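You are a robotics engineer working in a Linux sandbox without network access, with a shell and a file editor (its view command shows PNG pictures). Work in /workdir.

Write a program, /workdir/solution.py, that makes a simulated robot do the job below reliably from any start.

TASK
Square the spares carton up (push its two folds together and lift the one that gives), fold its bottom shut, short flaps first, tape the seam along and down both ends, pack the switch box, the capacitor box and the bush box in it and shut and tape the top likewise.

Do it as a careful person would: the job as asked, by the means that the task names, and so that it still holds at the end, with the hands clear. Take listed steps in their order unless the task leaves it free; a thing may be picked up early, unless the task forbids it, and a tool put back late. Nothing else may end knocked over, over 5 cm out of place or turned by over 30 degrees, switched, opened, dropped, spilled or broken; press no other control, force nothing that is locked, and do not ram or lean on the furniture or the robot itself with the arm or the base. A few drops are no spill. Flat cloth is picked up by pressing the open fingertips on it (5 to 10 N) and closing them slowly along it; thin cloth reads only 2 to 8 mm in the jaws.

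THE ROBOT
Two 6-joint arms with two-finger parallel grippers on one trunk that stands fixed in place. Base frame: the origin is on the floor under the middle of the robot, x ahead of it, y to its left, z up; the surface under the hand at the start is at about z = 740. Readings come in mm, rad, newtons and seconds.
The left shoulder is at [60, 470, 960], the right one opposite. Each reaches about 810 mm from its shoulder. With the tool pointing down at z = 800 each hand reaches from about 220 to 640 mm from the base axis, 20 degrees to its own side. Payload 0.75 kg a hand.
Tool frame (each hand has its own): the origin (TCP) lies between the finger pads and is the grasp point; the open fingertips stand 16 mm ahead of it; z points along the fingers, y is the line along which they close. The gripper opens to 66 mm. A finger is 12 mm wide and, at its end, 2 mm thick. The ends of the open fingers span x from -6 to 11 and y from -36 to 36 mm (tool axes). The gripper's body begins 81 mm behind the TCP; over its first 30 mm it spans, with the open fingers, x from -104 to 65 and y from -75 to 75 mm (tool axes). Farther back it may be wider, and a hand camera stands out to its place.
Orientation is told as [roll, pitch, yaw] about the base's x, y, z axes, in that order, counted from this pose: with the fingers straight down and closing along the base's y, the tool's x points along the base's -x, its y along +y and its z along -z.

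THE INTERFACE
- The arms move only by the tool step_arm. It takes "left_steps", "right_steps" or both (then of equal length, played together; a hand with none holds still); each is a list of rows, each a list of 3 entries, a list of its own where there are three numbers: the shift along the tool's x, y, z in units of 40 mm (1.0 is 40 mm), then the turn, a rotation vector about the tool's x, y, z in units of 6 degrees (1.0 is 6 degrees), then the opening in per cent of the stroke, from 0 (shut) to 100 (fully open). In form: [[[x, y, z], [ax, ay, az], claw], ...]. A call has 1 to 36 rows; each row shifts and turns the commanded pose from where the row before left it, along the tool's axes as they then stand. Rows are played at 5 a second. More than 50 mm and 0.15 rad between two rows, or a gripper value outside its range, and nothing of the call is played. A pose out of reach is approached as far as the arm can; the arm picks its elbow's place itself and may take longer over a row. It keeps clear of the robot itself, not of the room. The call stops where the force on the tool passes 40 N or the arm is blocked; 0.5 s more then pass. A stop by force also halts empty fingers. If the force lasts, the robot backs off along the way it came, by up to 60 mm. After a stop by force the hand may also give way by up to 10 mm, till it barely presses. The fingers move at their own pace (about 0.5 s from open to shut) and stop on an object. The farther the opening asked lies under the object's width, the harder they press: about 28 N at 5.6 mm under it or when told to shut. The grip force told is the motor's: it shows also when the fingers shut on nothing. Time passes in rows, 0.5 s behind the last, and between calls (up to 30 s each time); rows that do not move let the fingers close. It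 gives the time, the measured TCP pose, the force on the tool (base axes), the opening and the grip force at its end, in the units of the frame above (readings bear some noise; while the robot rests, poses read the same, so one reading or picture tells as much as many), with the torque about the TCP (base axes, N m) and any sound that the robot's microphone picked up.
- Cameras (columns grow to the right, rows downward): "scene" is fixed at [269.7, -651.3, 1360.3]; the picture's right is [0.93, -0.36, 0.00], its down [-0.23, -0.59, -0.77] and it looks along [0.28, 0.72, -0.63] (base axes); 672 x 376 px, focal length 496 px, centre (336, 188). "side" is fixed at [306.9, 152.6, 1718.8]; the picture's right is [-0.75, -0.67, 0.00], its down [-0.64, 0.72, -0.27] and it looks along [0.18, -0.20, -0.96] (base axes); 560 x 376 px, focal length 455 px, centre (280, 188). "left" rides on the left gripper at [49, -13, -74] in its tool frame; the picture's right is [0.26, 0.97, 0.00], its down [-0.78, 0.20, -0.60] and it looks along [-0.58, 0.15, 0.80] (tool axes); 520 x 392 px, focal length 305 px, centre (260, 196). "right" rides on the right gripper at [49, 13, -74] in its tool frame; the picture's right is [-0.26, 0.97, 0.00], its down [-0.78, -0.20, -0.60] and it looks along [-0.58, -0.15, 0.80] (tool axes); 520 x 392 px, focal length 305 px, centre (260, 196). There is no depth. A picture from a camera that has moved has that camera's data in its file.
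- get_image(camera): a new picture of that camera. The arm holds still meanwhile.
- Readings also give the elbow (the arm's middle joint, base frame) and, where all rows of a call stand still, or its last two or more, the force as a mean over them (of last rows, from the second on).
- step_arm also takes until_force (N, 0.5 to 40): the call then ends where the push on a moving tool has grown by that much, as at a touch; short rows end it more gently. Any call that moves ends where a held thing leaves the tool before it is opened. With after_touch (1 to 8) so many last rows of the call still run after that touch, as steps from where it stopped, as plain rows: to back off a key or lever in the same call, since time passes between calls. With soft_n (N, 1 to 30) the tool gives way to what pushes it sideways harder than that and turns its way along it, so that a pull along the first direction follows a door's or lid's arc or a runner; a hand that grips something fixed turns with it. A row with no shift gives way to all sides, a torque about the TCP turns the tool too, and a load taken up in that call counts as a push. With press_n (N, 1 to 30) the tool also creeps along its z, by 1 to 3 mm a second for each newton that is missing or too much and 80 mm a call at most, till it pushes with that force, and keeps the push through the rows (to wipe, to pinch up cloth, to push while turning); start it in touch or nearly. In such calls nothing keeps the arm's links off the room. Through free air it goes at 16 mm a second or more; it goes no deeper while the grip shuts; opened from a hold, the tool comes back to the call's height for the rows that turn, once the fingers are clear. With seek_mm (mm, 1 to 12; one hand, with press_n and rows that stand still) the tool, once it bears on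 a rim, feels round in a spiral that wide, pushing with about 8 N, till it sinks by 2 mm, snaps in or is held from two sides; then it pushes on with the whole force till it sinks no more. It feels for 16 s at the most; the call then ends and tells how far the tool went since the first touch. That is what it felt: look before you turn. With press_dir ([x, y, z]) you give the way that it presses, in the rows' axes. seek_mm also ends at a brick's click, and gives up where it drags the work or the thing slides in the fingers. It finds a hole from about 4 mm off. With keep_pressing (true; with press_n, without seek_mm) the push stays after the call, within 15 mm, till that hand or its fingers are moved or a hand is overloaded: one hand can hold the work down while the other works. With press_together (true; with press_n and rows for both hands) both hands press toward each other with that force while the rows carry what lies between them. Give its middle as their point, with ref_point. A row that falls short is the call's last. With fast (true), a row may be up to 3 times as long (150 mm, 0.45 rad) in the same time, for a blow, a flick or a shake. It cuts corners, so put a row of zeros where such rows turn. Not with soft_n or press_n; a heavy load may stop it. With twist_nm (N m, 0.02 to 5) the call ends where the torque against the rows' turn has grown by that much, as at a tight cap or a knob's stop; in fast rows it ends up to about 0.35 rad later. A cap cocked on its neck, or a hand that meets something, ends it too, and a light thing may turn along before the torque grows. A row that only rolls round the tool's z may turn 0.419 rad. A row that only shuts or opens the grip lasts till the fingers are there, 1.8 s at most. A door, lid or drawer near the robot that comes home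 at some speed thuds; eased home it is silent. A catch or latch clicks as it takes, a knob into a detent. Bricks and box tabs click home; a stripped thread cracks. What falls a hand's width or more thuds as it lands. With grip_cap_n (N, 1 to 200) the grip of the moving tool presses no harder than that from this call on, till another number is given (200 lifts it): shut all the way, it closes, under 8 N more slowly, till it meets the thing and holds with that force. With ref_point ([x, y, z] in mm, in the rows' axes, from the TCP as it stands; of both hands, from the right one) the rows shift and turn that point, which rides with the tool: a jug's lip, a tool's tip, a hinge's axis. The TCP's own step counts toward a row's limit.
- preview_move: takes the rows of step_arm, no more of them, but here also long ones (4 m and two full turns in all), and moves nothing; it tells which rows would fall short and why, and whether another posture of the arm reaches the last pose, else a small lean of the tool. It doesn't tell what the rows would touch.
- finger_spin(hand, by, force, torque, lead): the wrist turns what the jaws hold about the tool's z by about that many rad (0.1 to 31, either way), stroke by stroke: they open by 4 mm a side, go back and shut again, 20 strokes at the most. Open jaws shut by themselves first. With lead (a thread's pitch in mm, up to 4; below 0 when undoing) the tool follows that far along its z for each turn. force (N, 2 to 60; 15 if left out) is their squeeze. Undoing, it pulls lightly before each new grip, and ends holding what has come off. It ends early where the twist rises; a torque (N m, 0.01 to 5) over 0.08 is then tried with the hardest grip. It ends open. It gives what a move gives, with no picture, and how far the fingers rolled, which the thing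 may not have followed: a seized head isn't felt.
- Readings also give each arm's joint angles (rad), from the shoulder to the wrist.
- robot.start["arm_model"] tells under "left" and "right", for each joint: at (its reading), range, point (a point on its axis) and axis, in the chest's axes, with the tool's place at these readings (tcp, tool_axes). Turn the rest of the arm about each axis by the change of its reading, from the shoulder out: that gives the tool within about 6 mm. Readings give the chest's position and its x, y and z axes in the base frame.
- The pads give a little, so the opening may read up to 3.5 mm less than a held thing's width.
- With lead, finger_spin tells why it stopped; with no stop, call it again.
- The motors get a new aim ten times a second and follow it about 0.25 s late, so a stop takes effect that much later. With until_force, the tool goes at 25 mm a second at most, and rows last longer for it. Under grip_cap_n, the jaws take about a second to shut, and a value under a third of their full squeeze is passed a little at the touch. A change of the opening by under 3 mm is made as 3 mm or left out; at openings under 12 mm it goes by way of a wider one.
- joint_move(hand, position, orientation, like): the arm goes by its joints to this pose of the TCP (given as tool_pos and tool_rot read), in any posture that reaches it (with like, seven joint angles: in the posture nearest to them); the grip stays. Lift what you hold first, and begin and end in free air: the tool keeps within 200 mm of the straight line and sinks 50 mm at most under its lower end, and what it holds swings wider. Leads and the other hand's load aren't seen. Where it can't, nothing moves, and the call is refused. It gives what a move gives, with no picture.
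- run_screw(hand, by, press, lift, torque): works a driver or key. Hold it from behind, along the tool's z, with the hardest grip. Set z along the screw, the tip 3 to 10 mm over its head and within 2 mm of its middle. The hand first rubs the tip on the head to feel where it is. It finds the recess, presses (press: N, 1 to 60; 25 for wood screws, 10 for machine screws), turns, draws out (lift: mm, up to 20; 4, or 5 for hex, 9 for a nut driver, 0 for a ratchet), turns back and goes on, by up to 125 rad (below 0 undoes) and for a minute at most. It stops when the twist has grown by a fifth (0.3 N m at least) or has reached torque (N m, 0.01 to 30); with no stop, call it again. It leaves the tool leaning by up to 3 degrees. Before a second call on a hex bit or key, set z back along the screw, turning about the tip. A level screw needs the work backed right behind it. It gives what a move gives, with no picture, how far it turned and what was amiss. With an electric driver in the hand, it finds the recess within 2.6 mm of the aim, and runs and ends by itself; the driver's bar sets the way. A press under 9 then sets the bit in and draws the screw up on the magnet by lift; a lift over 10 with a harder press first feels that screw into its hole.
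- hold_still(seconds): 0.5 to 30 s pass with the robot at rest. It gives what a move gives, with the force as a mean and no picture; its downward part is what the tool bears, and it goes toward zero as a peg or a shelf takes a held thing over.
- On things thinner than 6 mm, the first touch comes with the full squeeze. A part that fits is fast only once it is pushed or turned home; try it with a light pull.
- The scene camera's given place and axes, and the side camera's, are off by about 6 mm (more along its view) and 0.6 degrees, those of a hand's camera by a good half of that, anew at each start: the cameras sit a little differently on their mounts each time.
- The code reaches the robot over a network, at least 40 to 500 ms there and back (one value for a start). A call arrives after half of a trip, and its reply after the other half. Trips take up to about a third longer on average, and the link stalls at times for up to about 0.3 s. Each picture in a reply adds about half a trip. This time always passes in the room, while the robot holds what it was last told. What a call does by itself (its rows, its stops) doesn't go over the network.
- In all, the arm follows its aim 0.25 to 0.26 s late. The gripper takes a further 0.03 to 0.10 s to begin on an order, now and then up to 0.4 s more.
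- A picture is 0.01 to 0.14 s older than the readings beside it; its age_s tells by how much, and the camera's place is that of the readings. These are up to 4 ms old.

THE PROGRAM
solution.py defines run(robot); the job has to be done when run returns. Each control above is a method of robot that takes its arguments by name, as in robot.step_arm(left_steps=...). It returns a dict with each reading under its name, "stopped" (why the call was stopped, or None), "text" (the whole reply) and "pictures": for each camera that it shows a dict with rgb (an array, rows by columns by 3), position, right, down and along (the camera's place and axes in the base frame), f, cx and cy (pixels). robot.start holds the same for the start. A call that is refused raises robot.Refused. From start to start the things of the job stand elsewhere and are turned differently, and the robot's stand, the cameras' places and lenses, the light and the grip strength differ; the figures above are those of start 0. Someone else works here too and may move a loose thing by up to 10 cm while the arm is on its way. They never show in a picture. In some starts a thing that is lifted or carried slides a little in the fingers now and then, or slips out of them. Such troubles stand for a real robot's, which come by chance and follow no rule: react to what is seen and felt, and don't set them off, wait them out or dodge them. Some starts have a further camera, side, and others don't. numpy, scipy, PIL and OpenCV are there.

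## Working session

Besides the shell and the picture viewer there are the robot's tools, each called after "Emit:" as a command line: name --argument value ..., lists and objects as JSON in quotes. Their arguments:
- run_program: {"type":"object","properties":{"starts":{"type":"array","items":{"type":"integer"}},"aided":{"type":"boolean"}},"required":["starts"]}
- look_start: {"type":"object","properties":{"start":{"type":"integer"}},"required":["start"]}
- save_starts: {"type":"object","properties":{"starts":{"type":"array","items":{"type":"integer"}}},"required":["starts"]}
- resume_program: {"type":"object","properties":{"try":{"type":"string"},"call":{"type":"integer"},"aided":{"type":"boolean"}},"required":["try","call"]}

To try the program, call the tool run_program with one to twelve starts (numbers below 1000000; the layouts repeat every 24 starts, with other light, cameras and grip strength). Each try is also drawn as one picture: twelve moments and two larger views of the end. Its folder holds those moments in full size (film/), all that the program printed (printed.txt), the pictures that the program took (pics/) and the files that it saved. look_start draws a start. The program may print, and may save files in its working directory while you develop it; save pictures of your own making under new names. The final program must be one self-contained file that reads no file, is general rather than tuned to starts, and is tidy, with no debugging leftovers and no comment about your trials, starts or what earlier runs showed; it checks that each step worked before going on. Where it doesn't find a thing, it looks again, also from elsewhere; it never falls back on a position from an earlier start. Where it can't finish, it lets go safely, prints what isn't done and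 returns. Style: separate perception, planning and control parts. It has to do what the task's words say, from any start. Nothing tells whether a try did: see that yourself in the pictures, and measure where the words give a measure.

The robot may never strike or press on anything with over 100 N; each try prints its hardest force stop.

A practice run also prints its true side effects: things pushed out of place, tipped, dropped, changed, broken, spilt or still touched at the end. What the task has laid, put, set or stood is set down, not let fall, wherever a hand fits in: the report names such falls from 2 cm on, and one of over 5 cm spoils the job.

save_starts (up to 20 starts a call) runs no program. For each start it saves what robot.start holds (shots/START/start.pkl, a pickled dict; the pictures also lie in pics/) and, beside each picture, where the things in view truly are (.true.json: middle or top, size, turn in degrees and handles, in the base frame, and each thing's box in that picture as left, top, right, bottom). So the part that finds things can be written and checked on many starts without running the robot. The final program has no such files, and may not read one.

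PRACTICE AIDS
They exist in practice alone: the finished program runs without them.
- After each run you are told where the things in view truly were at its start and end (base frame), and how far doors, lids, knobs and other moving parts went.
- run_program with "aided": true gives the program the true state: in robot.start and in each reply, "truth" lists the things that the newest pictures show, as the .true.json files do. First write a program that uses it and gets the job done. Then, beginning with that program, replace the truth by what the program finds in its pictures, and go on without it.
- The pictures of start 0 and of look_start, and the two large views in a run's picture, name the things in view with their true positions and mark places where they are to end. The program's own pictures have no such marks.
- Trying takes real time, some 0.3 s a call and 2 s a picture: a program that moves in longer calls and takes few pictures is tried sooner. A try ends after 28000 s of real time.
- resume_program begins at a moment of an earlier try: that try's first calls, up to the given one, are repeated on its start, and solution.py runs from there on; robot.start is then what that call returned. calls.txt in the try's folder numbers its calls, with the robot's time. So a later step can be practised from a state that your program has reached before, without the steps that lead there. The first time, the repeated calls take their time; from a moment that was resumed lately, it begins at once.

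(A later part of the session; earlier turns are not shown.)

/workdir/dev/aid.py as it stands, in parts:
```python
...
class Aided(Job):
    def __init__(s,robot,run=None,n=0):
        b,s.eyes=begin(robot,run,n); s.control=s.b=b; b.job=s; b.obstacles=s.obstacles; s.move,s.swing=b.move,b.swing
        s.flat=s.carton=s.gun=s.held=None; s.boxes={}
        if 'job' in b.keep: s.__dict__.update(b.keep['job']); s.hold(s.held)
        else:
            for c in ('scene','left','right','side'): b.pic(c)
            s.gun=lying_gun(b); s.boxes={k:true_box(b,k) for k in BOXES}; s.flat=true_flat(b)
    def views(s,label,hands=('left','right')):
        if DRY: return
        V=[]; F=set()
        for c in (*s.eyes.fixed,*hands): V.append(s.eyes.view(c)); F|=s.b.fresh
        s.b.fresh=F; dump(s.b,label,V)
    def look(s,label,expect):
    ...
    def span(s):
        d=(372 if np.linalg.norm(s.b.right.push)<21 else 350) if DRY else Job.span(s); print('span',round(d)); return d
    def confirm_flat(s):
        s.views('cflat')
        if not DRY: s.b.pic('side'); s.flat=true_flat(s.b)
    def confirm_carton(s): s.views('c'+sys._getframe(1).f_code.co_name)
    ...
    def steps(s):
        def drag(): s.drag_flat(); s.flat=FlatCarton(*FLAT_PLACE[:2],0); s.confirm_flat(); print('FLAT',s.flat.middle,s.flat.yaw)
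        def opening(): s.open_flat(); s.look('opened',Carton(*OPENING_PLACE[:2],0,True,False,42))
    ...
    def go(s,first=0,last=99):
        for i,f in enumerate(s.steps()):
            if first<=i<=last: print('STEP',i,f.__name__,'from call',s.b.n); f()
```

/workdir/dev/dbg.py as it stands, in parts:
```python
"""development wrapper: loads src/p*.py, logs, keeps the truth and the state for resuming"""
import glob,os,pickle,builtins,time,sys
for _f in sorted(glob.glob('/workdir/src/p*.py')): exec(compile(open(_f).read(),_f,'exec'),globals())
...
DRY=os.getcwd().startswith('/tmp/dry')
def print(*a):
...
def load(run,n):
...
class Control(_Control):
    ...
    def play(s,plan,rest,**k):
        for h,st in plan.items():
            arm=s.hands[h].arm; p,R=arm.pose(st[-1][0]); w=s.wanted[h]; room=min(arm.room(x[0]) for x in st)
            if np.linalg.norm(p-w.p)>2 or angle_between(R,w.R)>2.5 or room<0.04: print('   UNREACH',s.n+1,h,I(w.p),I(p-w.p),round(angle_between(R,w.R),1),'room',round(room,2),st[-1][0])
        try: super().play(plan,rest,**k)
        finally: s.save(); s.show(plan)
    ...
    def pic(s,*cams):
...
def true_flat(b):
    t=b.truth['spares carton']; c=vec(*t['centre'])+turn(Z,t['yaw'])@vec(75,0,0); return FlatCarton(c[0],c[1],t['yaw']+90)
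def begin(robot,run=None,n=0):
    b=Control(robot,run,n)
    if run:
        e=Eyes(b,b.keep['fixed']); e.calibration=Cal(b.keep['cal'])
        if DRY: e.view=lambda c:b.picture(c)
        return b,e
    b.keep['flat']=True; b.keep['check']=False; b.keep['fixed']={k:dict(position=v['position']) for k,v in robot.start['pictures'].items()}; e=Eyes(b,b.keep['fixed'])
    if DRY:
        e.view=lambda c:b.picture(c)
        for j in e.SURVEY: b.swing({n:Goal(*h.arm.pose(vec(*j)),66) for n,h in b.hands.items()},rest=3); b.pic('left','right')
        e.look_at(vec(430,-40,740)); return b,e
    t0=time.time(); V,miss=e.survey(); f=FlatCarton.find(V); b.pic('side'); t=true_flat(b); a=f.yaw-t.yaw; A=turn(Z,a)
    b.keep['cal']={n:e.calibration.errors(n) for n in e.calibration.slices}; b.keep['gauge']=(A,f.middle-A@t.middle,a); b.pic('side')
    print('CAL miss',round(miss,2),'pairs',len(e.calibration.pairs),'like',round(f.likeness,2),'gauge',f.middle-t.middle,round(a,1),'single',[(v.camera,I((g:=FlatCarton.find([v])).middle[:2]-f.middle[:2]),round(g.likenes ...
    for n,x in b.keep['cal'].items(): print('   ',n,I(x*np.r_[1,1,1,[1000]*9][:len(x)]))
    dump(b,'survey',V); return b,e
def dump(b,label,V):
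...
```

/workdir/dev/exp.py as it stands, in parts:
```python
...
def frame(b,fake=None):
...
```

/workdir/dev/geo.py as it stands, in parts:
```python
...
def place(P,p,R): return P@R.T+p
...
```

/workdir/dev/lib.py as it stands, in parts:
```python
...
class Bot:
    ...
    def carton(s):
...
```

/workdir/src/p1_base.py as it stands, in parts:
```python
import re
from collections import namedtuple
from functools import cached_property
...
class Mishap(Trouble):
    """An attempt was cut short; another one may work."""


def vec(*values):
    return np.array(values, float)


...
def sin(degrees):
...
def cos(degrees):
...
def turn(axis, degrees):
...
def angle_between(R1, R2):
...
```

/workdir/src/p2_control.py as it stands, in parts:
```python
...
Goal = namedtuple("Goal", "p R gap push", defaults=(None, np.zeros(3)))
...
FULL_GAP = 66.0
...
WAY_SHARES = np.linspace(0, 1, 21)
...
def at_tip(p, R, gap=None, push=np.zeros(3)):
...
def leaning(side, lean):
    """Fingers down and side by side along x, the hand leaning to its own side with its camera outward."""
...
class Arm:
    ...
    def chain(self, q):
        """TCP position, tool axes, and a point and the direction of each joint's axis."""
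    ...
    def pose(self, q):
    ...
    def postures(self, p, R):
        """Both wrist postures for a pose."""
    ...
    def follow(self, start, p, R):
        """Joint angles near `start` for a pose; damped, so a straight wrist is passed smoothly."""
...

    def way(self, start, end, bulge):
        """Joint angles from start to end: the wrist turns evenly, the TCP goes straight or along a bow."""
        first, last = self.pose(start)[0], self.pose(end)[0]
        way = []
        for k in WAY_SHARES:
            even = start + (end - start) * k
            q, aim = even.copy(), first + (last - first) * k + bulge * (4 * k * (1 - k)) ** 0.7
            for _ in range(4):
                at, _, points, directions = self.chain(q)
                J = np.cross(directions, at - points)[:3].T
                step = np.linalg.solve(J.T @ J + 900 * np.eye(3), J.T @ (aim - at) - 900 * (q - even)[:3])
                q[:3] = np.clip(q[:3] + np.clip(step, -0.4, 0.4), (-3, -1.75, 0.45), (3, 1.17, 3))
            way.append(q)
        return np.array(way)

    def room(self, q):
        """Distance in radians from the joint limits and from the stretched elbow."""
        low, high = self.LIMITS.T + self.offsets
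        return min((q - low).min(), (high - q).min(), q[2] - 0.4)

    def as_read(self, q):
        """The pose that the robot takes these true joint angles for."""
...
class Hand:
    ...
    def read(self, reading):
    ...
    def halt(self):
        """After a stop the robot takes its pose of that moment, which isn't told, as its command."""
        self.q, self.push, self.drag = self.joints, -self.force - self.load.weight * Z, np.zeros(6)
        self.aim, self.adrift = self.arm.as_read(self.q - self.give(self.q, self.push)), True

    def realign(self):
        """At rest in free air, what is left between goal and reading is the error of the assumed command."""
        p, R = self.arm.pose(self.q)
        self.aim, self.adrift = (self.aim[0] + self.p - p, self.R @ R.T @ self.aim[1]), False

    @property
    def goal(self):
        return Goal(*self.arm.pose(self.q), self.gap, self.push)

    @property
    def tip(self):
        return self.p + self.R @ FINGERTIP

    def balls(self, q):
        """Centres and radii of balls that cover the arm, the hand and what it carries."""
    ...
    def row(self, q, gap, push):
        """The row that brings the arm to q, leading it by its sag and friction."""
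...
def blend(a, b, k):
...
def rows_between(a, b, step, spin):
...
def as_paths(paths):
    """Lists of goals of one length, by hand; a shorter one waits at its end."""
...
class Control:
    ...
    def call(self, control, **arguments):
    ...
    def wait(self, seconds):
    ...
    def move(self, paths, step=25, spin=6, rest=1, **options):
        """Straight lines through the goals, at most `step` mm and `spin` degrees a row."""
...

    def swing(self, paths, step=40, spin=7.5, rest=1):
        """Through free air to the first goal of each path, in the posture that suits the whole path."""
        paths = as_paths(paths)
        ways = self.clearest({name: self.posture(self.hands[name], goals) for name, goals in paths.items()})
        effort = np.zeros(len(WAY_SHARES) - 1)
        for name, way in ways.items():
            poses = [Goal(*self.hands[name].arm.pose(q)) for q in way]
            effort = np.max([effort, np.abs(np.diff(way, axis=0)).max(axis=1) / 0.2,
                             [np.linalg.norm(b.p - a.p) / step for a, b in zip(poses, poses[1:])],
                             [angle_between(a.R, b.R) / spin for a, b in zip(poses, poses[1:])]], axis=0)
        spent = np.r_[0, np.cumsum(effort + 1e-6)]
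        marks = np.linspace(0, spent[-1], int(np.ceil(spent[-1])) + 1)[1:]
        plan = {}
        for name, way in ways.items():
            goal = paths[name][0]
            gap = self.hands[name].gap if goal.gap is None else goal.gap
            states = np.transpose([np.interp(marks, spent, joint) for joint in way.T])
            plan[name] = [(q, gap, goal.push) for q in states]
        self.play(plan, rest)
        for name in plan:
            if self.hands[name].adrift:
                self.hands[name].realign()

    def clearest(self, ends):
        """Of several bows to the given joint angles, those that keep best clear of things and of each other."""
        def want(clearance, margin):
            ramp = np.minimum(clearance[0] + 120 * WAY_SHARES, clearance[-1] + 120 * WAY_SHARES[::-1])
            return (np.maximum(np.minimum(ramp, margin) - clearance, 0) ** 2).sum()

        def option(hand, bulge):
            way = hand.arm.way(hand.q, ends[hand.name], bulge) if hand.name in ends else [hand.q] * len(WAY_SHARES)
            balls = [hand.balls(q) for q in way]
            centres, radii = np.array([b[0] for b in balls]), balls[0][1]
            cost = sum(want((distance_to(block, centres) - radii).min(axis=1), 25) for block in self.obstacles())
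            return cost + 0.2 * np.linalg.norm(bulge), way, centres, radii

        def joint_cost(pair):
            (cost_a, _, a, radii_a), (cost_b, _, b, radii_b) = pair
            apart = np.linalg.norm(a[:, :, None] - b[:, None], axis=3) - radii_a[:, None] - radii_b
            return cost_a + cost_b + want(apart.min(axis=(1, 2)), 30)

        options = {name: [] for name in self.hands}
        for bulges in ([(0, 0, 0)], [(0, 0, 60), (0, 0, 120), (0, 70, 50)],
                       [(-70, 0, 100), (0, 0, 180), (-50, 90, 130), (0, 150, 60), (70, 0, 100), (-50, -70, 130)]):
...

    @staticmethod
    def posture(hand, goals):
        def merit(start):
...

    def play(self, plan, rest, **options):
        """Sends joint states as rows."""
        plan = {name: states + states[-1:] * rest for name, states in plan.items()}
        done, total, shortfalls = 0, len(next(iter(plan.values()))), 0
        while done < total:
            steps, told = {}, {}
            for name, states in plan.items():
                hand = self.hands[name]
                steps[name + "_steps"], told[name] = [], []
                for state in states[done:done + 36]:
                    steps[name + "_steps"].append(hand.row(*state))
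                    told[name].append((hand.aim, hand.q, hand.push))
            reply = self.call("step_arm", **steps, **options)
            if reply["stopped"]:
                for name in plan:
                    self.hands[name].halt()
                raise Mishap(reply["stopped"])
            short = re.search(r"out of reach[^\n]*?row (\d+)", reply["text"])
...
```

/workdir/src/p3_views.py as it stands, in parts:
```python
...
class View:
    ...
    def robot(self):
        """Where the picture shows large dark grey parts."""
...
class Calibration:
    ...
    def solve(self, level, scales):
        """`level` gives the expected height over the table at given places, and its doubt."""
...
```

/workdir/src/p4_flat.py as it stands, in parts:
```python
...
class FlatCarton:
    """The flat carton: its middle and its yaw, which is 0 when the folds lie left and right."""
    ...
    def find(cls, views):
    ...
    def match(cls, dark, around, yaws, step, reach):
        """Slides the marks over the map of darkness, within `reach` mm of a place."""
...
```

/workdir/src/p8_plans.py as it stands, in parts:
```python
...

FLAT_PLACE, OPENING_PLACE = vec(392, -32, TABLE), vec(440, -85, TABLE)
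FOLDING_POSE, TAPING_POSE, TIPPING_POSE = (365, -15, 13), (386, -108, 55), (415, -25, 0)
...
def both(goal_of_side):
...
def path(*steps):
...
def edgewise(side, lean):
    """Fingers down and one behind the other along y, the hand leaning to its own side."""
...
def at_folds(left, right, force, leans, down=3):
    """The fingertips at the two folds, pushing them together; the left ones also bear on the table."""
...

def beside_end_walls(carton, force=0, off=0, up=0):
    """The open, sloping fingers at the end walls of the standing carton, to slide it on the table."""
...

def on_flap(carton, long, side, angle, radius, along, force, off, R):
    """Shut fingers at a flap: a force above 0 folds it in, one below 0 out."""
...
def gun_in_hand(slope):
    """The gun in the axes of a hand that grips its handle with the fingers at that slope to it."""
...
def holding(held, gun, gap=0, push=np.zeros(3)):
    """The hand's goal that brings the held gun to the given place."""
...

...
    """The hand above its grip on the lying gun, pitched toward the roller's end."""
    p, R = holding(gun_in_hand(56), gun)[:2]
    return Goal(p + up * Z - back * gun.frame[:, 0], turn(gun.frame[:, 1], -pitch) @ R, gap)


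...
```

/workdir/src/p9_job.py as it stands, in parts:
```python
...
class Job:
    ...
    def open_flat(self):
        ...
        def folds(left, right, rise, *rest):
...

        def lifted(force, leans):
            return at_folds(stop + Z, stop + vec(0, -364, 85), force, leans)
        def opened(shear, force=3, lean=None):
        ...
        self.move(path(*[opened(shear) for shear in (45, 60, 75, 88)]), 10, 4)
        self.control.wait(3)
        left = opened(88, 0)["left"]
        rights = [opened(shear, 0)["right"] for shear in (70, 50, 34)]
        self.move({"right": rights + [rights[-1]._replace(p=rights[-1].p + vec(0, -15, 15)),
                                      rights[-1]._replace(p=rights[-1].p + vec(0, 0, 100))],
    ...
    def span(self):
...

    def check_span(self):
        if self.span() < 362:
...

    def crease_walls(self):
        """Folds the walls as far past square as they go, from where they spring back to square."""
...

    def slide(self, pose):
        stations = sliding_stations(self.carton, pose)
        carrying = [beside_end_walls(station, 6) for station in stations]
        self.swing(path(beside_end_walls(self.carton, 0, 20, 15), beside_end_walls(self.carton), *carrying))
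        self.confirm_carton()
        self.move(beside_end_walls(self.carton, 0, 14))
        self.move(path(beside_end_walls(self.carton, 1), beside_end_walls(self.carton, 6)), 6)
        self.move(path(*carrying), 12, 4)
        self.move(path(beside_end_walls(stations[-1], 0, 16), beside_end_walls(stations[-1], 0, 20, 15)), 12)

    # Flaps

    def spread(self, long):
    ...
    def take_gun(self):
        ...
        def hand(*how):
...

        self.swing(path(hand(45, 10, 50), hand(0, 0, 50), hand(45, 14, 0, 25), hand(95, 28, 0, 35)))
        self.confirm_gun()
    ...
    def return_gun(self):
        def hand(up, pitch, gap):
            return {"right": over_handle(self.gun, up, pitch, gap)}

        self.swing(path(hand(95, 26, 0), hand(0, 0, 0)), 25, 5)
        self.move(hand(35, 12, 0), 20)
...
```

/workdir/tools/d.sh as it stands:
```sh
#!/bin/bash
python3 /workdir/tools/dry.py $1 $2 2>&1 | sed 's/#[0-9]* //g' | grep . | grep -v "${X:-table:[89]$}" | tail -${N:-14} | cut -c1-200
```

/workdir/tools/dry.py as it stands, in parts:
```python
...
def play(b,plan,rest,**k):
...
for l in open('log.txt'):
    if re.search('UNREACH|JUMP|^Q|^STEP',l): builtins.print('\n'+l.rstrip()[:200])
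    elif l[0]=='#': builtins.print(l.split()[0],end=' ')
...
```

```bash
cd /workdir
cat > tools/lg.sh <<'E'
#!/bin/bash
# lg.sh RUN START [fromcall] [tocall]
awk -v a=${3:-0} -v b=${4:-9999} '/^#/{n=substr($1,2)+0} n>=a && n<=b' /workdir/runs/$1_start$2/log.txt | sed 's/ B\[- - - -\]//; s/ T\[- - - -\]//; s/ w\[[^]]*\]//' | { [ -z "$T" ] && sed 's/ ||.*//' || cat; } | cut -c1-${W:-200}
E
for s in 9 14; do tools/lg.sh 065 $s 45; done; for s in 0 6; do tools/lg.sh 065 $s 50 72;  grep -h 'SEE\|FLAT\|CAL' runs/065_start$s/log.txt | cut -c1-90; done; T=1 tools/lg.sh 065 0 148;  T=1 tools/lg.sh 065 6 145
```

```text
#49 74s |l [365 151 816] e[0 0 0] F[2 -2 -2] |r [514 -224 818] e[4 0 0] F[-5 -2 0]
#55 76s |l [330 154 759] e[4 2 2] F[0 2 10] |r [478 -220 763] e[7 2 5] F[1 -1 13]
#56 79s |l [332 153 759] e[2 10 2] F[-11 24 19] |r [478 -221 763] e[10 -8 5] F[3 -15 14]
#57 82s |l [329 134 762] e[-1 -10 6] F[1 -2 0] |r [448 -175 828] e[-16 28 -3] F[1 -1 -2]
span 330
#49 74s |l [395 168 815] e[1 0 -1] F[4 -3 -2] |r [398 -235 814] e[3 1 -3] F[2 2 -2]
#55 78s |l [394 169 756] e[0 2 0] F[-1 3 8] |r [398 -236 755] e[2 -1 -3] F[-1 -1 4]
#56 80s |l [398 164 756] e[4 6 0] F[-3 13 8] |r [396 -219 756] e[1 7 -2] F[-1 -9 2]
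#57 84s |l [398 162 757] e[4 3 1] F[3 10 8] |r [396 -213 828] e[1 1 -3] F[0 -10 0]
span 374
   STOPPED stopped in row 5 (left hand): the force on the tool passed its limit at 40 N (the readings are from after the stop); the commanded pose is now the measured one
#58 85s |l [410 151 756] e[-30 66 2] F[3 -2 2] |r [406 -225 831] e[-34 64 -10] F[2 -2 0]
#55 78s |l [427 161 755] e[-3 0 -1] F[-1 -1 6] |r [354 -234 756] e[0 -1 -2] F[-3 -2 4]
#56 80s |l [428 159 755] e[0 7 -1] F[-4 16 10] |r [358 -223 757] e[2 2 0] F[-1 -9 1]
#57 84s |l [428 157 756] e[1 4 0] F[2 13 10] |r [358 -216 829] e[1 -3 -1] F[0 -9 -1]
span 379
#58 88s |l [447 92 756] e[7 7 2] F[1 15 11] |r [435 -282 838] e[-5 7 -3] F[-4 -9 1]
span 372
#59 90s |l [449 91 757] e[9 7 3] F[1 17 8] |r [434 -282 838] e[-6 7 -3] F[-4 -15 4]
span 372
#60 91s |l [442 84 757] e[2 0 3] F[2 16 4] |r [431 -274 838] e[-9 15 -3] F[-5 -15 7]
span 357
#61 95s |l [453 52 757] e[13 15 -2] F[-1 9 1] |r [438 -203 901] e[-2 0 3] F[-5 -7 5]
#63 103s |r [440 -280 929] e[0 1 -3] F[0 -1 -2] |l [439 73 844] e[-1 1 -5] F[3 -2 -1]
#64 105s |l [411 129 995] e[1 2 -4] F[0 0 -2] |r [276 -228 1017] e[0 -2 -1] F[3 3 0]
SEE opened [439 -59] yaw 5.9 lying sh 33.3 [0 0 0 0]
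STEP 2 crease from call 69
#70 109s |l [424 101 801] e[1 0 -2] F[1 0 0] |r [462 -278 886] e[1 1 -3] F[-4 -2 1]
CAL miss 0.22 pairs 142 like 0.88 gauge [-7.   2.1  0. ] -0.1 single [('scene', '[1 -1]', 
FLAT [379.7 -76.5 740. ] -11.099999999999994
SEE opened [439 -59] yaw 5.9 lying sh 33.3 [0 0 0 0]
SEE lying [438 -77] yaw 4.9 lying sh 89.3 [0 0 0 0]
SEE standing [362 -8] yaw 13.9 up sh 87.6 [-1 0 1 1]
SEE shorts [362 -7] yaw 13.9 up sh 87.4 [81 80 -2 -1]
SEE longs [365 -5] yaw 16.9 up sh 90.1 [87 87 53 53]
#55 80s |l [397 175 758] e[2 0 2] F[2 -2 4] |r [403 -222 760] e[1 5 2] F[2 1 1]
#56 82s |l [392 166 755] e[-2 0 -1] F[-2 10 3] |r [400 -215 757] e[-1 2 -1] F[-2 -10 1]
#57 86s |l [395 167 756] e[0 0 0] F[2 8 6] |r [399 -206 827] e[-1 0 -4] F[0 -9 -1]
span 372
#58 90s |l [440 86 754] e[0 2 0] F[2 11 7] |r [441 -287 842] e[1 2 1] F[-1 -10 0]
span 374
#59 91s |l [440 86 754] e[0 2 0] F[2 14 6] |r [441 -287 842] e[1 2 1] F[-2 -16 2]
span 374
#60 93s |l [439 86 753] e[-1 2 -1] F[2 17 7] |r [441 -287 842] e[1 2 1] F[0 -19 3]
span 374
#61 94s |l [435 80 754] e[-5 -5 0] F[1 16 2] |r [437 -274 843] e[-3 15 2] F[-1 -16 8]
span 355
#62 98s |l [444 46 755] e[4 8 -4] F[-5 10 1] |r [445 -208 901] e[5 -5 4] F[-2 -8 7]
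#64 106s |r [441 -281 928] e[1 1 -4] F[0 0 -2] |l [440 73 845] e[0 1 -4] F[3 -3 -2]
#65 109s |l [200 -11 996] e[-3 2 -4] F[1 1 -1] |r [204 -273 997] e[2 -1 -3] F[2 1 1]
SEE opened [443 -60] yaw -0.5 lying sh 35.0 [0 0 0 0]
STEP 2 crease from call 70
#71 113s |l [448 102 801] e[3 2 -2] F[1 1 1] |r [444 -278 891] e[2 1 -2] F[-4 -1 1]
CAL miss 0.2 pairs 143 like 0.89 gauge [0.7 4.  0. ] 0.5 single [('scene', '[0 0]', 0.89),
FLAT [472.3 -23.  740. ] 1.0
SEE opened [443 -60] yaw -0.5 lying sh 35.0 [0 0 0 0]
SEE lying [438 -68] yaw -2.5 lying sh 90.7 [0 0 0 0]
SEE standing [362 -10] yaw 14.5 up sh 87.8 [-1 0 0 0]
SEE shorts [362 -8] yaw 14.5 up sh 87.4 [80 80 -1 0]
SEE longs [368 -6] yaw 19.5 up sh 90.1 [87 87 53 53]
SEE slid [359 -143] yaw 53.5 up sh 89.9 [87 87 52 52]
#152 240s |l [299 154 906] e[-26 25 40] F[-2 2 1] |r [407 -139 866] e[1 0 -1] F[-1 -1 2] || [365 -5 864] y17 a90 B[53 53 87 87] T[1 1 0 0]
#153 242s |l [304 137 908] e[-25 21 41] F[-2 3 2] |r [394 -114 867] e[-8 11 0] F[-4 -3 2] || [361 11 864] y18 a90 B[52 52 87 87] T[1 1 0 0]
   SHORT left hand out of reach, approached as far as the arm can: row 14 (row 14: the arm can't take that pose from this posture; short by 5.0 mm and 0.035 rad)
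   SHORT left hand out of reach, approached as far as the arm can: row 1 (row 1: the arm can't take that pose from this posture; short by 5.0 mm and 0.052 rad)
   SHORT left hand out of reach, approached as far as the arm can: row 1 (row 1: the arm can't take that pose from this posture; short by 5.0 mm and 0.052 rad)
   SHORT left hand out of reach, approached as far as the arm can: row 1 (row 1: the arm can't take that pose from this posture; short by 5.0 mm and 0.052 rad)
   SHORT left hand out of reach, approached as far as the arm can: row 1 (row 1: the arm can't take that pose from this posture; short by 6.0 mm and 0.052 rad)
   SHORT left hand out of reach, approached as far as the arm can: row 1 (row 1: the arm can't take that pose from this posture; short by 5.0 mm and 0.052 rad)
#159 249s |l [331 28 907] e[47 64 39] F[1 0 -2] |r [453 -203 867] e[-34 -23 -2] F[-3 -3 1] || [385 -87 864] y25 a90 B[52 52 87 87] T[1 1 0 0]
#149 247s |l [322 129 869] e[1 2 2] F[-2 2 2] |r [417 -136 866] e[2 1 -1] F[1 1 2] || [368 -6 864] y19 a90 B[53 53 87 87] T[1 1 0 0]
#150 248s |l [326 115 869] e[0 2 2] F[-3 7 2] |r [410 -122 863] e[0 2 -4] F[-1 -8 1] || [368 -3 864] y19 a90 B[52 52 87 87] T[1 1 0 0]
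#151 255s |l [283 -33 872] e[-1 3 4] F[-5 8 1] |r [490 -177 868] e[2 2 -1] F[-3 -7 0] || [359 -143 864] y53 a90 B[52 52 87 87] T[- 1 0 0]
#152 256s |l [267 -22 884] e[0 3 2] F[0 -4 -2] |r [506 -189 879] e[1 2 -5] F[-6 -3 0] || [359 -143 864] y54 a90 B[52 52 87 87] T[- 1 0 0]
#153 261s |l [145 25 1072] e[-4 3 2] F[0 0 -2] |r [223 -193 1081] e[1 0 -7] F[-1 -3 -2] || [359 -143 864] y54 a90 B[52 52 87 87] T[1 1 0 0]
SEE slid [359 -143] yaw 53.5 up sh 89.9 [87 87 52 52]
STEP 7 take from call 158
#159 268s |r [399 -332 799] e[1 1 -5] F[-1 -1 2] || [359 -143 864] y53 a90 B[52 52 87 87] T[1 1 - 0]
   UNREACH 163 right [397 -352 759] [0 -2 0] 1.5 room 0.03 [ 0.4  0.4  2.5 -3.   0.3 -0.1]
   STOPPED stopped in row 6 (right hand): the force on the tool passed its limit at 44 N (the readings are from after the stop); the commanded pose is now the measured one
#163 270s |r [422 -333 797] e[25 19 38] F[3 1 -1] || [359 -143 864] y53 a90 B[52 52 87 87] T[1 1 - 0]
```

```bash
cd /tmp; python3 - <<'E'
import sys; sys.path.insert(0,'/workdir/dev')
from dbg import *
import builtins
np.set_printoptions(precision=2)
for run,ns,h in (('065_start0',(142,147,152,153,154,159),'left'),('065_start6',(144,145,149,150,151,152),'left'),('065_start6',(153,159,163),'right')):
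    for n in ns:
        d=load(run,n); H=d['hands'][h]; builtins.print(run,n,h,'plan',H['q'],'read',H['joints'],'off',H['offsets'][3:])
E
cd /workdir; tools/lg.sh 065 0 142 150; sed -n '146,149p' runs/065_start0/calls.txt | cut -c1-200
```

```text
065_start0 142 left plan [ 1.08 -0.52  2.1  -0.02  1.07  0.04] read [ 1.08 -0.52  2.1  -0.02  1.08  0.03] off [-0.02  0.03 -0.02]
065_start0 147 left plan [ 0.72  0.15  2.32 -1.33 -0.43  0.92] read [ 0.88 -0.1   2.44 -1.37 -0.1   1.06] off [-0.02  0.03 -0.02]
065_start0 152 left plan [ 0.73  0.21  2.31 -1.25 -0.43  0.83] read [ 0.87 -0.04  2.43 -1.1  -0.11  0.78] off [-0.02  0.03 -0.02]
065_start0 153 left plan [ 0.75  0.23  2.27 -1.23 -0.42  0.84] read [ 0.9  -0.    2.38 -1.02 -0.1   0.72] off [-0.02  0.03 -0.02]
065_start0 154 left plan [ 1.32  0.52  1.71 -1.1   0.54  1.58] read [ 1.01  0.28  2.   -2.26 -0.02  2.05] off [-0.02  0.03 -0.02]
065_start0 159 left plan [ 1.12  0.42  1.9  -1.32  0.11  1.42] read [ 1.02  0.28  2.01 -2.41  0.01  2.23] off [-0.02  0.03 -0.02]
065_start6 144 left plan [ 0.75  0.14  2.33  1.9   0.38 -2.25] read [ 0.75  0.13  2.33  1.85  0.37 -2.2 ] off [ 0.03  0.04 -0.  ]
065_start6 145 left plan [ 0.75  0.14  2.33  1.9   0.38 -2.25] read [ 0.75  0.13  2.33  1.85  0.37 -2.2 ] off [ 0.03  0.04 -0.  ]
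065_start6 149 left plan [ 0.76  0.2   2.32  1.99  0.39 -2.34] read [ 0.76  0.19  2.32  1.95  0.38 -2.3 ] off [ 0.03  0.04 -0.  ]
065_start6 150 left plan [ 0.78  0.23  2.28  2.01  0.37 -2.34] read [ 0.78  0.22  2.28  1.98  0.36 -2.32] off [ 0.03  0.04 -0.  ]
065_start6 151 left plan [ 1.32  0.52  1.71  2.04 -0.54 -1.56] read [ 1.32  0.5   1.72  2.03 -0.54 -1.57] off [ 0.03  0.04 -0.  ]
065_start6 152 left plan [ 1.35  0.45  1.77  2.05 -0.57 -1.55] read [ 1.35  0.44  1.78  2.06 -0.57 -1.56] off [ 0.03  0.04 -0.  ]
065_start6 153 right plan [ 1.12 -0.27  1.79 -0.13  1.4   0.52] read [ 1.12 -0.27  1.81 -0.13  1.38  0.51] off [ 0.04 -0.03 -0.  ]
065_start6 159 right plan [ 0.48  0.27  2.56 -2.77  0.47 -0.16] read [ 0.48  0.29  2.55 -2.78  0.47 -0.15] off [ 0.04 -0.03 -0.  ]
065_start6 163 right plan [ 0.4   0.32  2.48 -2.97  0.41 -0.09] read [ 0.4   0.32  2.48 -2.97  0.41 -0.09] off [ 0.04 -0.03 -0.  ]
#147 239s |l [296 158 922] e[-27 23 40] F[-2 1 0] |r [408 -145 880] e[1 -1 -2] F[-2 -2 1]
146 236.8 s step_arm
147 238.8 s step_arm
148 238.9 s get_image
149 239.0 s get_image
```

```bash
cd /tmp; python3 - <<'E'
import sys; sys.path.insert(0,'/workdir/dev')
from dbg import *
import builtins
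np.set_printoptions(precision=2)
for run,ns in (('065_start0',(146,147)),('065_start6',(163,))):
  for n in ns:
    d=load(run,n); builtins.print(n,[l[:260] for l in d['r']['text'].split('\n') if not re.match(r'(left|right)_|chest|t:',l)][:4]); 
    for h in ('left','right'): H=d['hands'][h]; builtins.print('   ',h,H['q'],H['joints'],H['aim'][0],d['r'][h+'_tool_pos'])
E
cd /workdir; python3 tools/montage.py view/a.png 2 1 $(ls runs/065_start6/film/*.png | tail -2)
```

```text
146 ["left hand out of reach, approached as far as the arm can: row 1 (row 1: the arm can't take that pose from this posture; short by 22.0 mm and 0.087 rad)", "left joints allow a turn about the tool's z of: [4.887, -4.363]", "right joints allow a turn about the tool's z of: [4.887, -1.047]"]
    left [ 0.72  0.15  2.32 -1.33 -0.43  0.92] [ 0.96 -0.17  2.44 -0.57  0.05  0.29] [328.04 129.7  894.2 ] [286.9, 155.5, 941.4]
    right [ 0.44  0.49  1.74  1.01  1.06 -2.02] [ 0.4   0.39  1.77  0.95  1.11 -1.94] [ 417.31 -142.62  892.62] [409.1, -170.4, 915.2]
147 ["left joints allow a turn about the tool's z of: [4.189, -1.92]", "right joints allow a turn about the tool's z of: [5.061, -0.873]"]
    left [ 0.72  0.15  2.32 -1.33 -0.43  0.92] [ 0.88 -0.1   2.44 -1.37 -0.1   1.06] [328.04 129.7  894.2 ] [295.0, 154.7, 926.0]
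    right [ 0.44  0.49  1.74  1.01  1.06 -2.02] [ 0.43  0.49  1.73  1.01  1.06 -2.03] [ 417.31 -142.62  892.62] [414.0, -147.6, 882.0]
163 ["right joints allow a turn about the tool's z of: [3.142, -2.967]", 'stops so far: 1, the hardest at 44 N', 'stopped in row 6 (right hand): the force on the tool passed its limit at 44 N (the readings are from after the stop); the commanded pose is now the measured one']
    left [ 1.54  0.12  1.47  2.74 -1.27 -2.15] [ 1.55  0.11  1.46  2.74 -1.29 -2.15] [ 145.17   32.63 1086.45] [143.0, 33.8, 1075.0]
    right [ 0.4   0.32  2.48 -2.97  0.41 -0.09] [ 0.4   0.32  2.48 -2.97  0.41 -0.09] [ 426.96 -325.51  808.47] [425.9, -325.3, 804.0]
```

View /workdir/view/a.png

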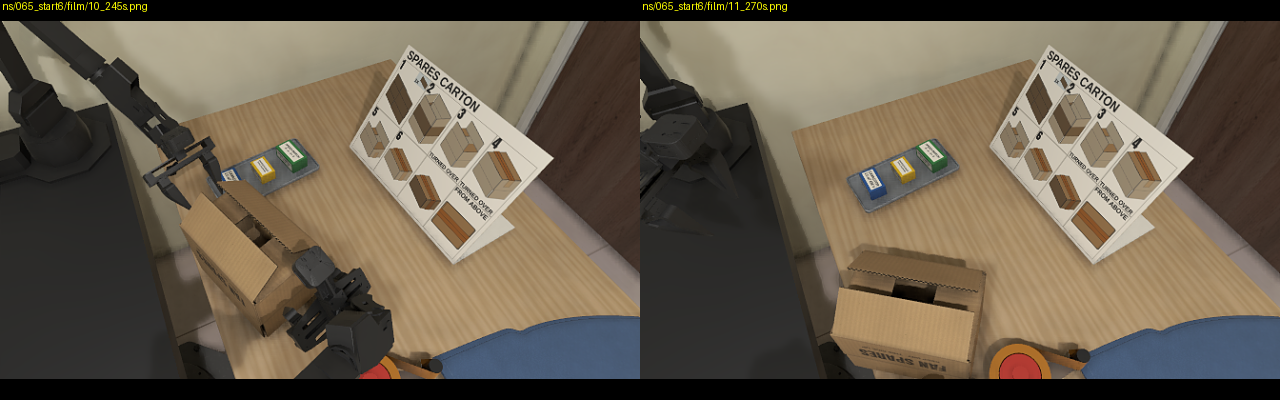

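```bash
cd /workdir
python3 - <<'E'
s=open('src/p2_control.py').read()
a=s.index("    def way(self"); z=s.index("    def room(self")
s=s[:a]+'''    def wrist_way(self, start, end):
        """Even steps of the joints; where the wrist has to pass straight, its two rolls pause meanwhile."""
        even = start + (end - start) * WAY_SHARES[:, None]
        if start[4] * end[4] < 0:
            share = np.round(20 * np.clip(start[4] / (start[4] - end[4]), 0.3, 0.7)) / 20
            rolls = np.interp(WAY_SHARES, (0, share - 0.1, share + 0.1, 1), (0, share, share, 1))
            even[:, 3:] = start[3:] + (end - start)[3:] * rolls[:, None]
            even[:, 4] = np.interp(WAY_SHARES, (0, share - 0.1, share + 0.1, 1),
                                   (start[4], 0.33 * np.sign(start[4]), 0.33 * np.sign(end[4]), end[4]))
        return even

    def way(self, start, end, bulge):
        """Joint angles from start to end, with the TCP going straight or along a bow."""
        first, last = self.pose(start)[0], self.pose(end)[0]
        way = []
        for k, even in zip(WAY_SHARES, self.wrist_way(start, end)):
            q, aim = even.copy(), first + (last - first) * k + bulge * (4 * k * (1 - k)) ** 0.7
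            for _ in range(4):
                at, _, points, directions = self.chain(q)
                J = np.cross(directions, at - points)[:3].T
                step = np.linalg.solve(J.T @ J + 900 * np.eye(3), J.T @ (aim - at) - 900 * (q - even)[:3])
                q[:3] = np.clip(q[:3] + np.clip(step, -0.4, 0.4), (-3, -1.75, 0.45), (3, 1.12, 2.98))
            way.append(q)
        return np.array(way)

'''+s[z:]
s=s.replace('''        """Distance in radians from the joint limits and from the stretched elbow."""''','''        """Distance in radians from the joint limits, the stretched elbow and the straight wrist."""''').replace("q[2] - 0.4)\n\n    def as_read","q[2] - 0.35, abs(q[4]) - 0.12)\n\n    def as_read")
a=s.index("    def swing(self"); z=s.index("    def clearest")
s=s[:a]+'''    def swing(self, paths, step=40, spin=7.5, rest=1):
        """Through free air to the first goal of each path, in the posture that suits the whole path."""
        paths = as_paths(paths)
        ends = {name: self.hands[name].posture(goals)[1] for name, goals in paths.items()}
        for _ in range(4):
            ways = self.clearest(ends)
            marks, spent = self.timing(ways, step, spin)
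            plan = {}
            for name, way in ways.items():
                gap = self.hands[name].gap if paths[name][0].gap is None else paths[name][0].gap
                states = np.transpose([np.interp(marks, spent, joint) for joint in way.T])
                plan[name] = [(q, gap, np.zeros(3)) for q in states]
            try:
                self.play(plan, rest)
            except OutOfReach:
                step, spin = 0.6 * step, 0.6 * spin
                continue
            if all([self.hands[name].settle() for name in plan]):
                return
        raise Mishap("an arm does not get to its place")

    def timing(self, ways, step, spin):
        """Where the rows fall on the ways, and the ways' points, both counted in rows' worth of motion."""
        effort = np.zeros(len(WAY_SHARES) - 1)
        for name, way in ways.items():
            poses = [Goal(*self.hands[name].arm.pose(q)) for q in way]
            effort = np.max([effort, np.abs(np.diff(way, axis=0)).max(axis=1) / 0.2,
                             [np.linalg.norm(b.p - a.p) / step for a, b in zip(poses, poses[1:])],
                             [angle_between(a.R, b.R) / spin for a, b in zip(poses, poses[1:])]], axis=0)
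        spent = np.r_[0, np.cumsum(effort + 1e-6)]
        return np.linspace(0, spent[-1], int(np.ceil(spent[-1])) + 1)[1:], spent

'''+s[z:]
a=s.index("    @staticmethod\n    def posture"); 
s=s[:a]+'''    def play(self, plan, rest, **options):
        """Sends joint states as rows."""
        plan = {name: states + states[-1:] * rest for name, states in plan.items()}
        for first in range(0, len(next(iter(plan.values()))), 36):
            steps, told = {}, {}
            for name, states in plan.items():
                hand = self.hands[name]
                steps[name + "_steps"], told[name] = [], []
                for state in states[first:first + 36]:
                    steps[name + "_steps"].append(hand.row(*state))
                    told[name].append(hand.gap)
            reply = self.call("step_arm", **steps, **options)
            if reply["stopped"] or "out of reach" in reply["text"]:
                for name in plan:
                    self.hands[name].halt()
                raise Mishap(reply["stopped"]) if reply["stopped"] else OutOfReach("a pose is out of reach")
'''
s=s.replace('''            steps, told = {}, {}
            for name, states in plan.items():
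                hand = self.hands[name]
                steps[name + "_steps"], told[name] = [], []
                for state in states[first:first + 36]:
                    steps[name + "_steps"].append(hand.row(*state))
                    told[name].append(hand.gap)
''','''            steps = {name + "_steps": [self.hands[name].row(*state) for state in states[first:first + 36]]
                     for name, states in plan.items()}
''')
a=s.index("    def realign"); z=s.index("    @property\n    def goal")
s=s[:a]+'''    def settle(self):
        """At rest in free air, a wide miss is the error of the assumed command. Tells if the hand is in place."""
        p, R = self.arm.pose(self.q)
        there = np.linalg.norm(self.p - p) < 14 and np.abs(self.joints - self.q).max() < 0.3
        if self.adrift or not there:
            self.aim, self.adrift = (self.aim[0] + self.p - p, self.R @ R.T @ self.aim[1]), False
            self.q = self.joints
        return there

    def posture(self, goals):
        """The joint angles at the first goal that leave the most room along all of them, with that room."""
        def rated(start):
            q, room = start, min(self.arm.room(start), 0.2)
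            for a, b in zip(goals, goals[1:]):
                count = int(rows_between(a, b, 40, 8)) + 1
                for i in range(1, count + 1):
                    goal = blend(a, b, i / count)
                    q = self.arm.follow(q, goal.p, goal.R)
                    room = min(room, self.arm.room(q) - 0.02 * angle_between(self.arm.pose(q)[1], goal.R))
            return room - 0.004 * np.abs(start - self.q).sum() - 0.02 * (start[4] * self.q[4] < 0), start

        return max(map(rated, self.arm.postures(*goals[0][:2])), key=lambda option: option[0])

'''+s[z:]
open('src/p2_control.py','w').write(s)
s=open('src/p1_base.py').read()
s=s.replace('''another one may work."""
''','''another one may work."""


class OutOfReach(Mishap):
    """The robot could not take a pose on the way."""
''').replace("import re\n","")
open('src/p1_base.py','w').write(s)

s=open('src/p8_plans.py').read()
a=s.index("def beside_end_walls"); z=s.index("def on_flap(")
s=s[:a]+'''def at_end_edges(carton, force=0, off=0, up=0):
    """The open jaws astride the standing carton's two end edges, the outer pads pressing on them."""
    def goal(side):
        R, out = turn(Z, carton.yaw) @ edgewise(side, 27), side * carton.u
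        pad = carton.top + (113 + off) * out + (up - 3) * Z
        return at_tip(pad + 15 * R[:, 2] + 33 * (Z * sin(27) - out * cos(27)), R, FULL_GAP, -force * out)

    return both(goal)


'''+s[z:]
s=s.replace('''def over_handle(gun, up, pitch, gap, back=0):
    """The hand above its grip on the lying gun, pitched toward the roller's end."""
    p, R = holding(gun_in_hand(56), gun)[:2]
    return Goal(p + up * Z - back * gun.frame[:, 0], turn(gun.frame[:, 1], -pitch) @ R, gap)
''','''def over_handle(gun, roll, up, pitch, gap, back=0):
    """The hand above its grip on the lying gun, rolled about the handle and pitched toward the roller's end."""
    p, R = holding(gun_in_hand(56), gun)[:2]
    R = turn(gun.frame[:, 0], roll) @ turn(gun.frame[:, 1], -pitch) @ R
    return Goal(p + (up + 0.25 * abs(roll)) * Z - back * gun.frame[:, 0], R, gap)


def handle_roll(hand, gun):
    """The least roll about the handle that leaves the wrist room while the gun is taken or laid down."""
    def merit(roll):
        goals = [over_handle(gun, roll, up, pitch, 0, back) for up, pitch, back in ((0, 0, 0), (45, 14, 25), (95, 26, 30))]
        return min(hand.posture(goals)[0], 0.12) - 0.002 * abs(roll)

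    return max((0, -5, 5, -10, 10), key=merit)
''')
s=s.replace("FLAT_PLACE, OPENING_PLACE = vec(392, -32, TABLE), vec(440, -85, TABLE)","FLAT_PLACE, OPENING_PLACE = vec(392, -32, TABLE), vec(440, -90, TABLE)")
open('src/p8_plans.py','w').write(s)

s=open('src/p9_job.py').read()
a=s.index("        def lifted(force, leans)"); z=s.index("        self.control.wait(3)\n        left = opened")
s=s[:a]+'''        def opened(shear, force=3):
            share = np.interp(shear, (45, 85), (0, 1))
            left = (1 - share) * (self.flat.middle + 185 * along) + share * (OPENING_PLACE + 113 * Y) + 8 * Z
            right = left + vec(0, -229 - 150 * cos(shear), 150 * sin(shear) - 16)
            return at_folds(left, right, force, np.interp(shear, (45, 85), (28, 36)) * vec(1, 0) + (0, -8), 0)

        along = turn(Z, self.flat.yaw) @ Y
        high = {name: goal._replace(p=goal.p + 60 * Z) for name, goal in folds(198, 198, 2, 0, (16, 12), 0).items()}
        self.swing(path(high, opened(88)))
        self.confirm_flat()
        along = turn(Z, self.flat.yaw) @ Y
        self.move(folds(197, 197, 2, 0, (16, 12)), 10)
        self.move(path(folds(186, 186, 2, 2, (18, 14)), folds(187, 187, 2, 9, (18, 14))), 3, rest=2)
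        self.move(path(folds(187, 185, 38, 10, (22, 11)), folds(187, 185, 38, 12, (29, 5))), 5, 3)
        if self.span() < 364:
            raise Mishap("the fingers lost the folds")
        for force, *leans in ((16, 29, 5), (20, 29, 5), (22, 29, 5), (22, 29, -4), (23, 32, -10), (23, 32, 8),
                              (23, 25, 8), (23, 25, -6), (24, 31, 0)):
            self.move(folds(187, 185, 38, force, leans), 6, 3, rest=3)
            if self.span() < 364:
                break
        else:
            self.move(path(folds(187, 185, 38, 9, (22, 11)), folds(187, 187, 3, 8, (18, 14))), 5, 3)
            raise Mishap("the folds did not give")
        self.move(path(*[opened(shear) for shear in (45, 60, 75, 90)]), 10, 4)
'''+s[z:]
s=s.replace("opened(88, 0)","opened(90, 0)").replace('''        rights = [opened(shear, 0)["right"] for shear in (70, 50, 34)]
''','''        rights = [at_tip(OPENING_PLACE + vec(0, -116 - 150 * cos(shear), 150 * sin(shear) - 8), leaning(-1, -4))
                  for shear in (70, 50, 36)]
''')
a=s.index("    def check_span"); z=s.index("    def crease_walls")
s=s[:a]+s[z:]
a=s.index("    def slide(self"); z=s.index("    # Flaps")
s=s[:a]+'''    def slide(self, pose):
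        start = self.carton
        stations = [start.but(x=x, y=y, yaw=yaw) for x, y, yaw in np.linspace((start.x, start.y, start.yaw), pose, 7)]
        carrying = [at_end_edges(station, 7) for station in stations]
        self.swing(path(at_end_edges(start, 0, 14, 52), *carrying, at_end_edges(stations[-1], 0, 14, 50)))
        self.confirm_carton()
        self.move(at_end_edges(start, 0, 13), 15)
        self.move(path(at_end_edges(start, 1), carrying[0]), 5)
        self.move(path(*carrying[1:]), 10, 4)
        self.move(path(at_end_edges(stations[-1], 0, 12), at_end_edges(stations[-1], 0, 14, 50)), 12)

'''+s[z:]
s=s.replace('''            return {"right": over_handle(self.gun, *how)}

''','''            return {"right": over_handle(self.gun, roll, *how)}

        roll = handle_roll(self.control.right, self.gun)
''').replace('''            return {"right": over_handle(self.gun, up, pitch, gap)}

''','''            return {"right": over_handle(self.gun, roll, up, pitch, gap)}

        roll = handle_roll(self.control.right, self.gun)
''').replace("hand(95, 28, 0, 35)","hand(95, 26, 0, 30)")
open('src/p9_job.py','w').write(s)

s=open('dev/dbg.py').read()
s=s.replace("import glob,os,pickle,builtins,time,sys","import glob,os,pickle,builtins,time,sys,re,traceback")
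s=s.replace("room=min(arm.room(x[0]) for x in st)","room=min(arm.room(x[0]) for x in (st[-1:] if getattr(s,'swinging',0) else st))").replace("room<0.04","room<0.09")
s=s.replace("b.keep['gauge']=(A,f.middle-A@t.middle,a); b.pic('side')","b.keep['gauge']=(A,f.middle-A@t.middle,a); b.keep['found']=f; b.pic('side')")
s=s.replace("""    t=b.truth['spares carton']; c=vec(*t['centre'])+turn(Z,t['yaw'])@vec(75,0,0); return FlatCarton(c[0],c[1],t['yaw']+90)""","""    t=b.truth['spares carton']; c=vec(*t['centre'])+turn(Z,t['yaw'])@vec(75,0,0); return FlatCarton(c[0],c[1],t['yaw']+90)
def wrapped(f):
    try: f()
    except Exception as e: print('FAILED',''.join(traceback.format_exception(e)[-6:]))""")
open('dev/dbg.py','w').write(s)
s=open('dev/aid.py').read()
s=s.replace("s.b.fresh=F; dump(s.b,label,V)","s.b.fresh=F; dump(s.b,label,V); return V")
s=s.replace("""        s.views('cflat')
        if not DRY: s.b.pic('side'); s.flat=true_flat(s.b)""","""        V=s.views('cflat')
        if not DRY: s.flat=FlatCarton.find(V); print('FLAT',s.flat.middle,round(s.flat.yaw,1),round(s.flat.likeness,2))""")
s=s.replace("s.confirm_flat(); print('FLAT',s.flat.middle,s.flat.yaw)","s.confirm_flat()")
s=s.replace("s.flat=true_flat(b)\n","s.flat=b.keep.get('found') or true_flat(b)\n")
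s=s.replace("""        for i,f in enumerate(s.steps()):
            if first<=i<=last: print('STEP',i,f.__name__,'from call',s.b.n); f()""","""        def all():
            for i,f in enumerate(s.steps()):
                if first<=i<=last: print('STEP',i,f.__name__,'from call',s.b.n); f()
        wrapped(all)""")
s=s.replace("<21 else 350","<21.5 else 350")
open('dev/aid.py','w').write(s)
s=open('tools/dry.py').read()
s=s.replace("if re.search('UNREACH|JUMP|^Q|^STEP',l)","if re.search('UNREACH|JUMP|^Q|^STEP|FAILED|^  File|Error|Mishap',l)")
open('tools/dry.py','w').write(s)
E
cat > solution.py <<'E'
import sys; sys.path.insert(0,'/workdir/dev')
from aid import *
def run(robot):
    Aided(robot,'061_start6',28).go()
E
X='table:[89]$\|flap[23]\|gun.table' N=90 tools/d.sh 061_start6 28 | sed 's/ from call.*//' | awk '/^STEP/{s=$0;next}{if(s)print s; s="";print}'
```

```text
STEP 1 opening
Q 42 l.cam|box:7
Q 43 l.cam|box:7
Q 44 l.cam|box:7
Q 45 l.cam|box:7
Q 46 l.cam|box:8
STEP 5 longs
Q 81 l.cam|r.cam:19
STEP 16 longs
Q 197 l.cam|r.cam:18
STEP 18 take
Q 211 r.gun|wall1:2
Q 212 r.gun|wall3:2
STEP 20 back
took 652
```

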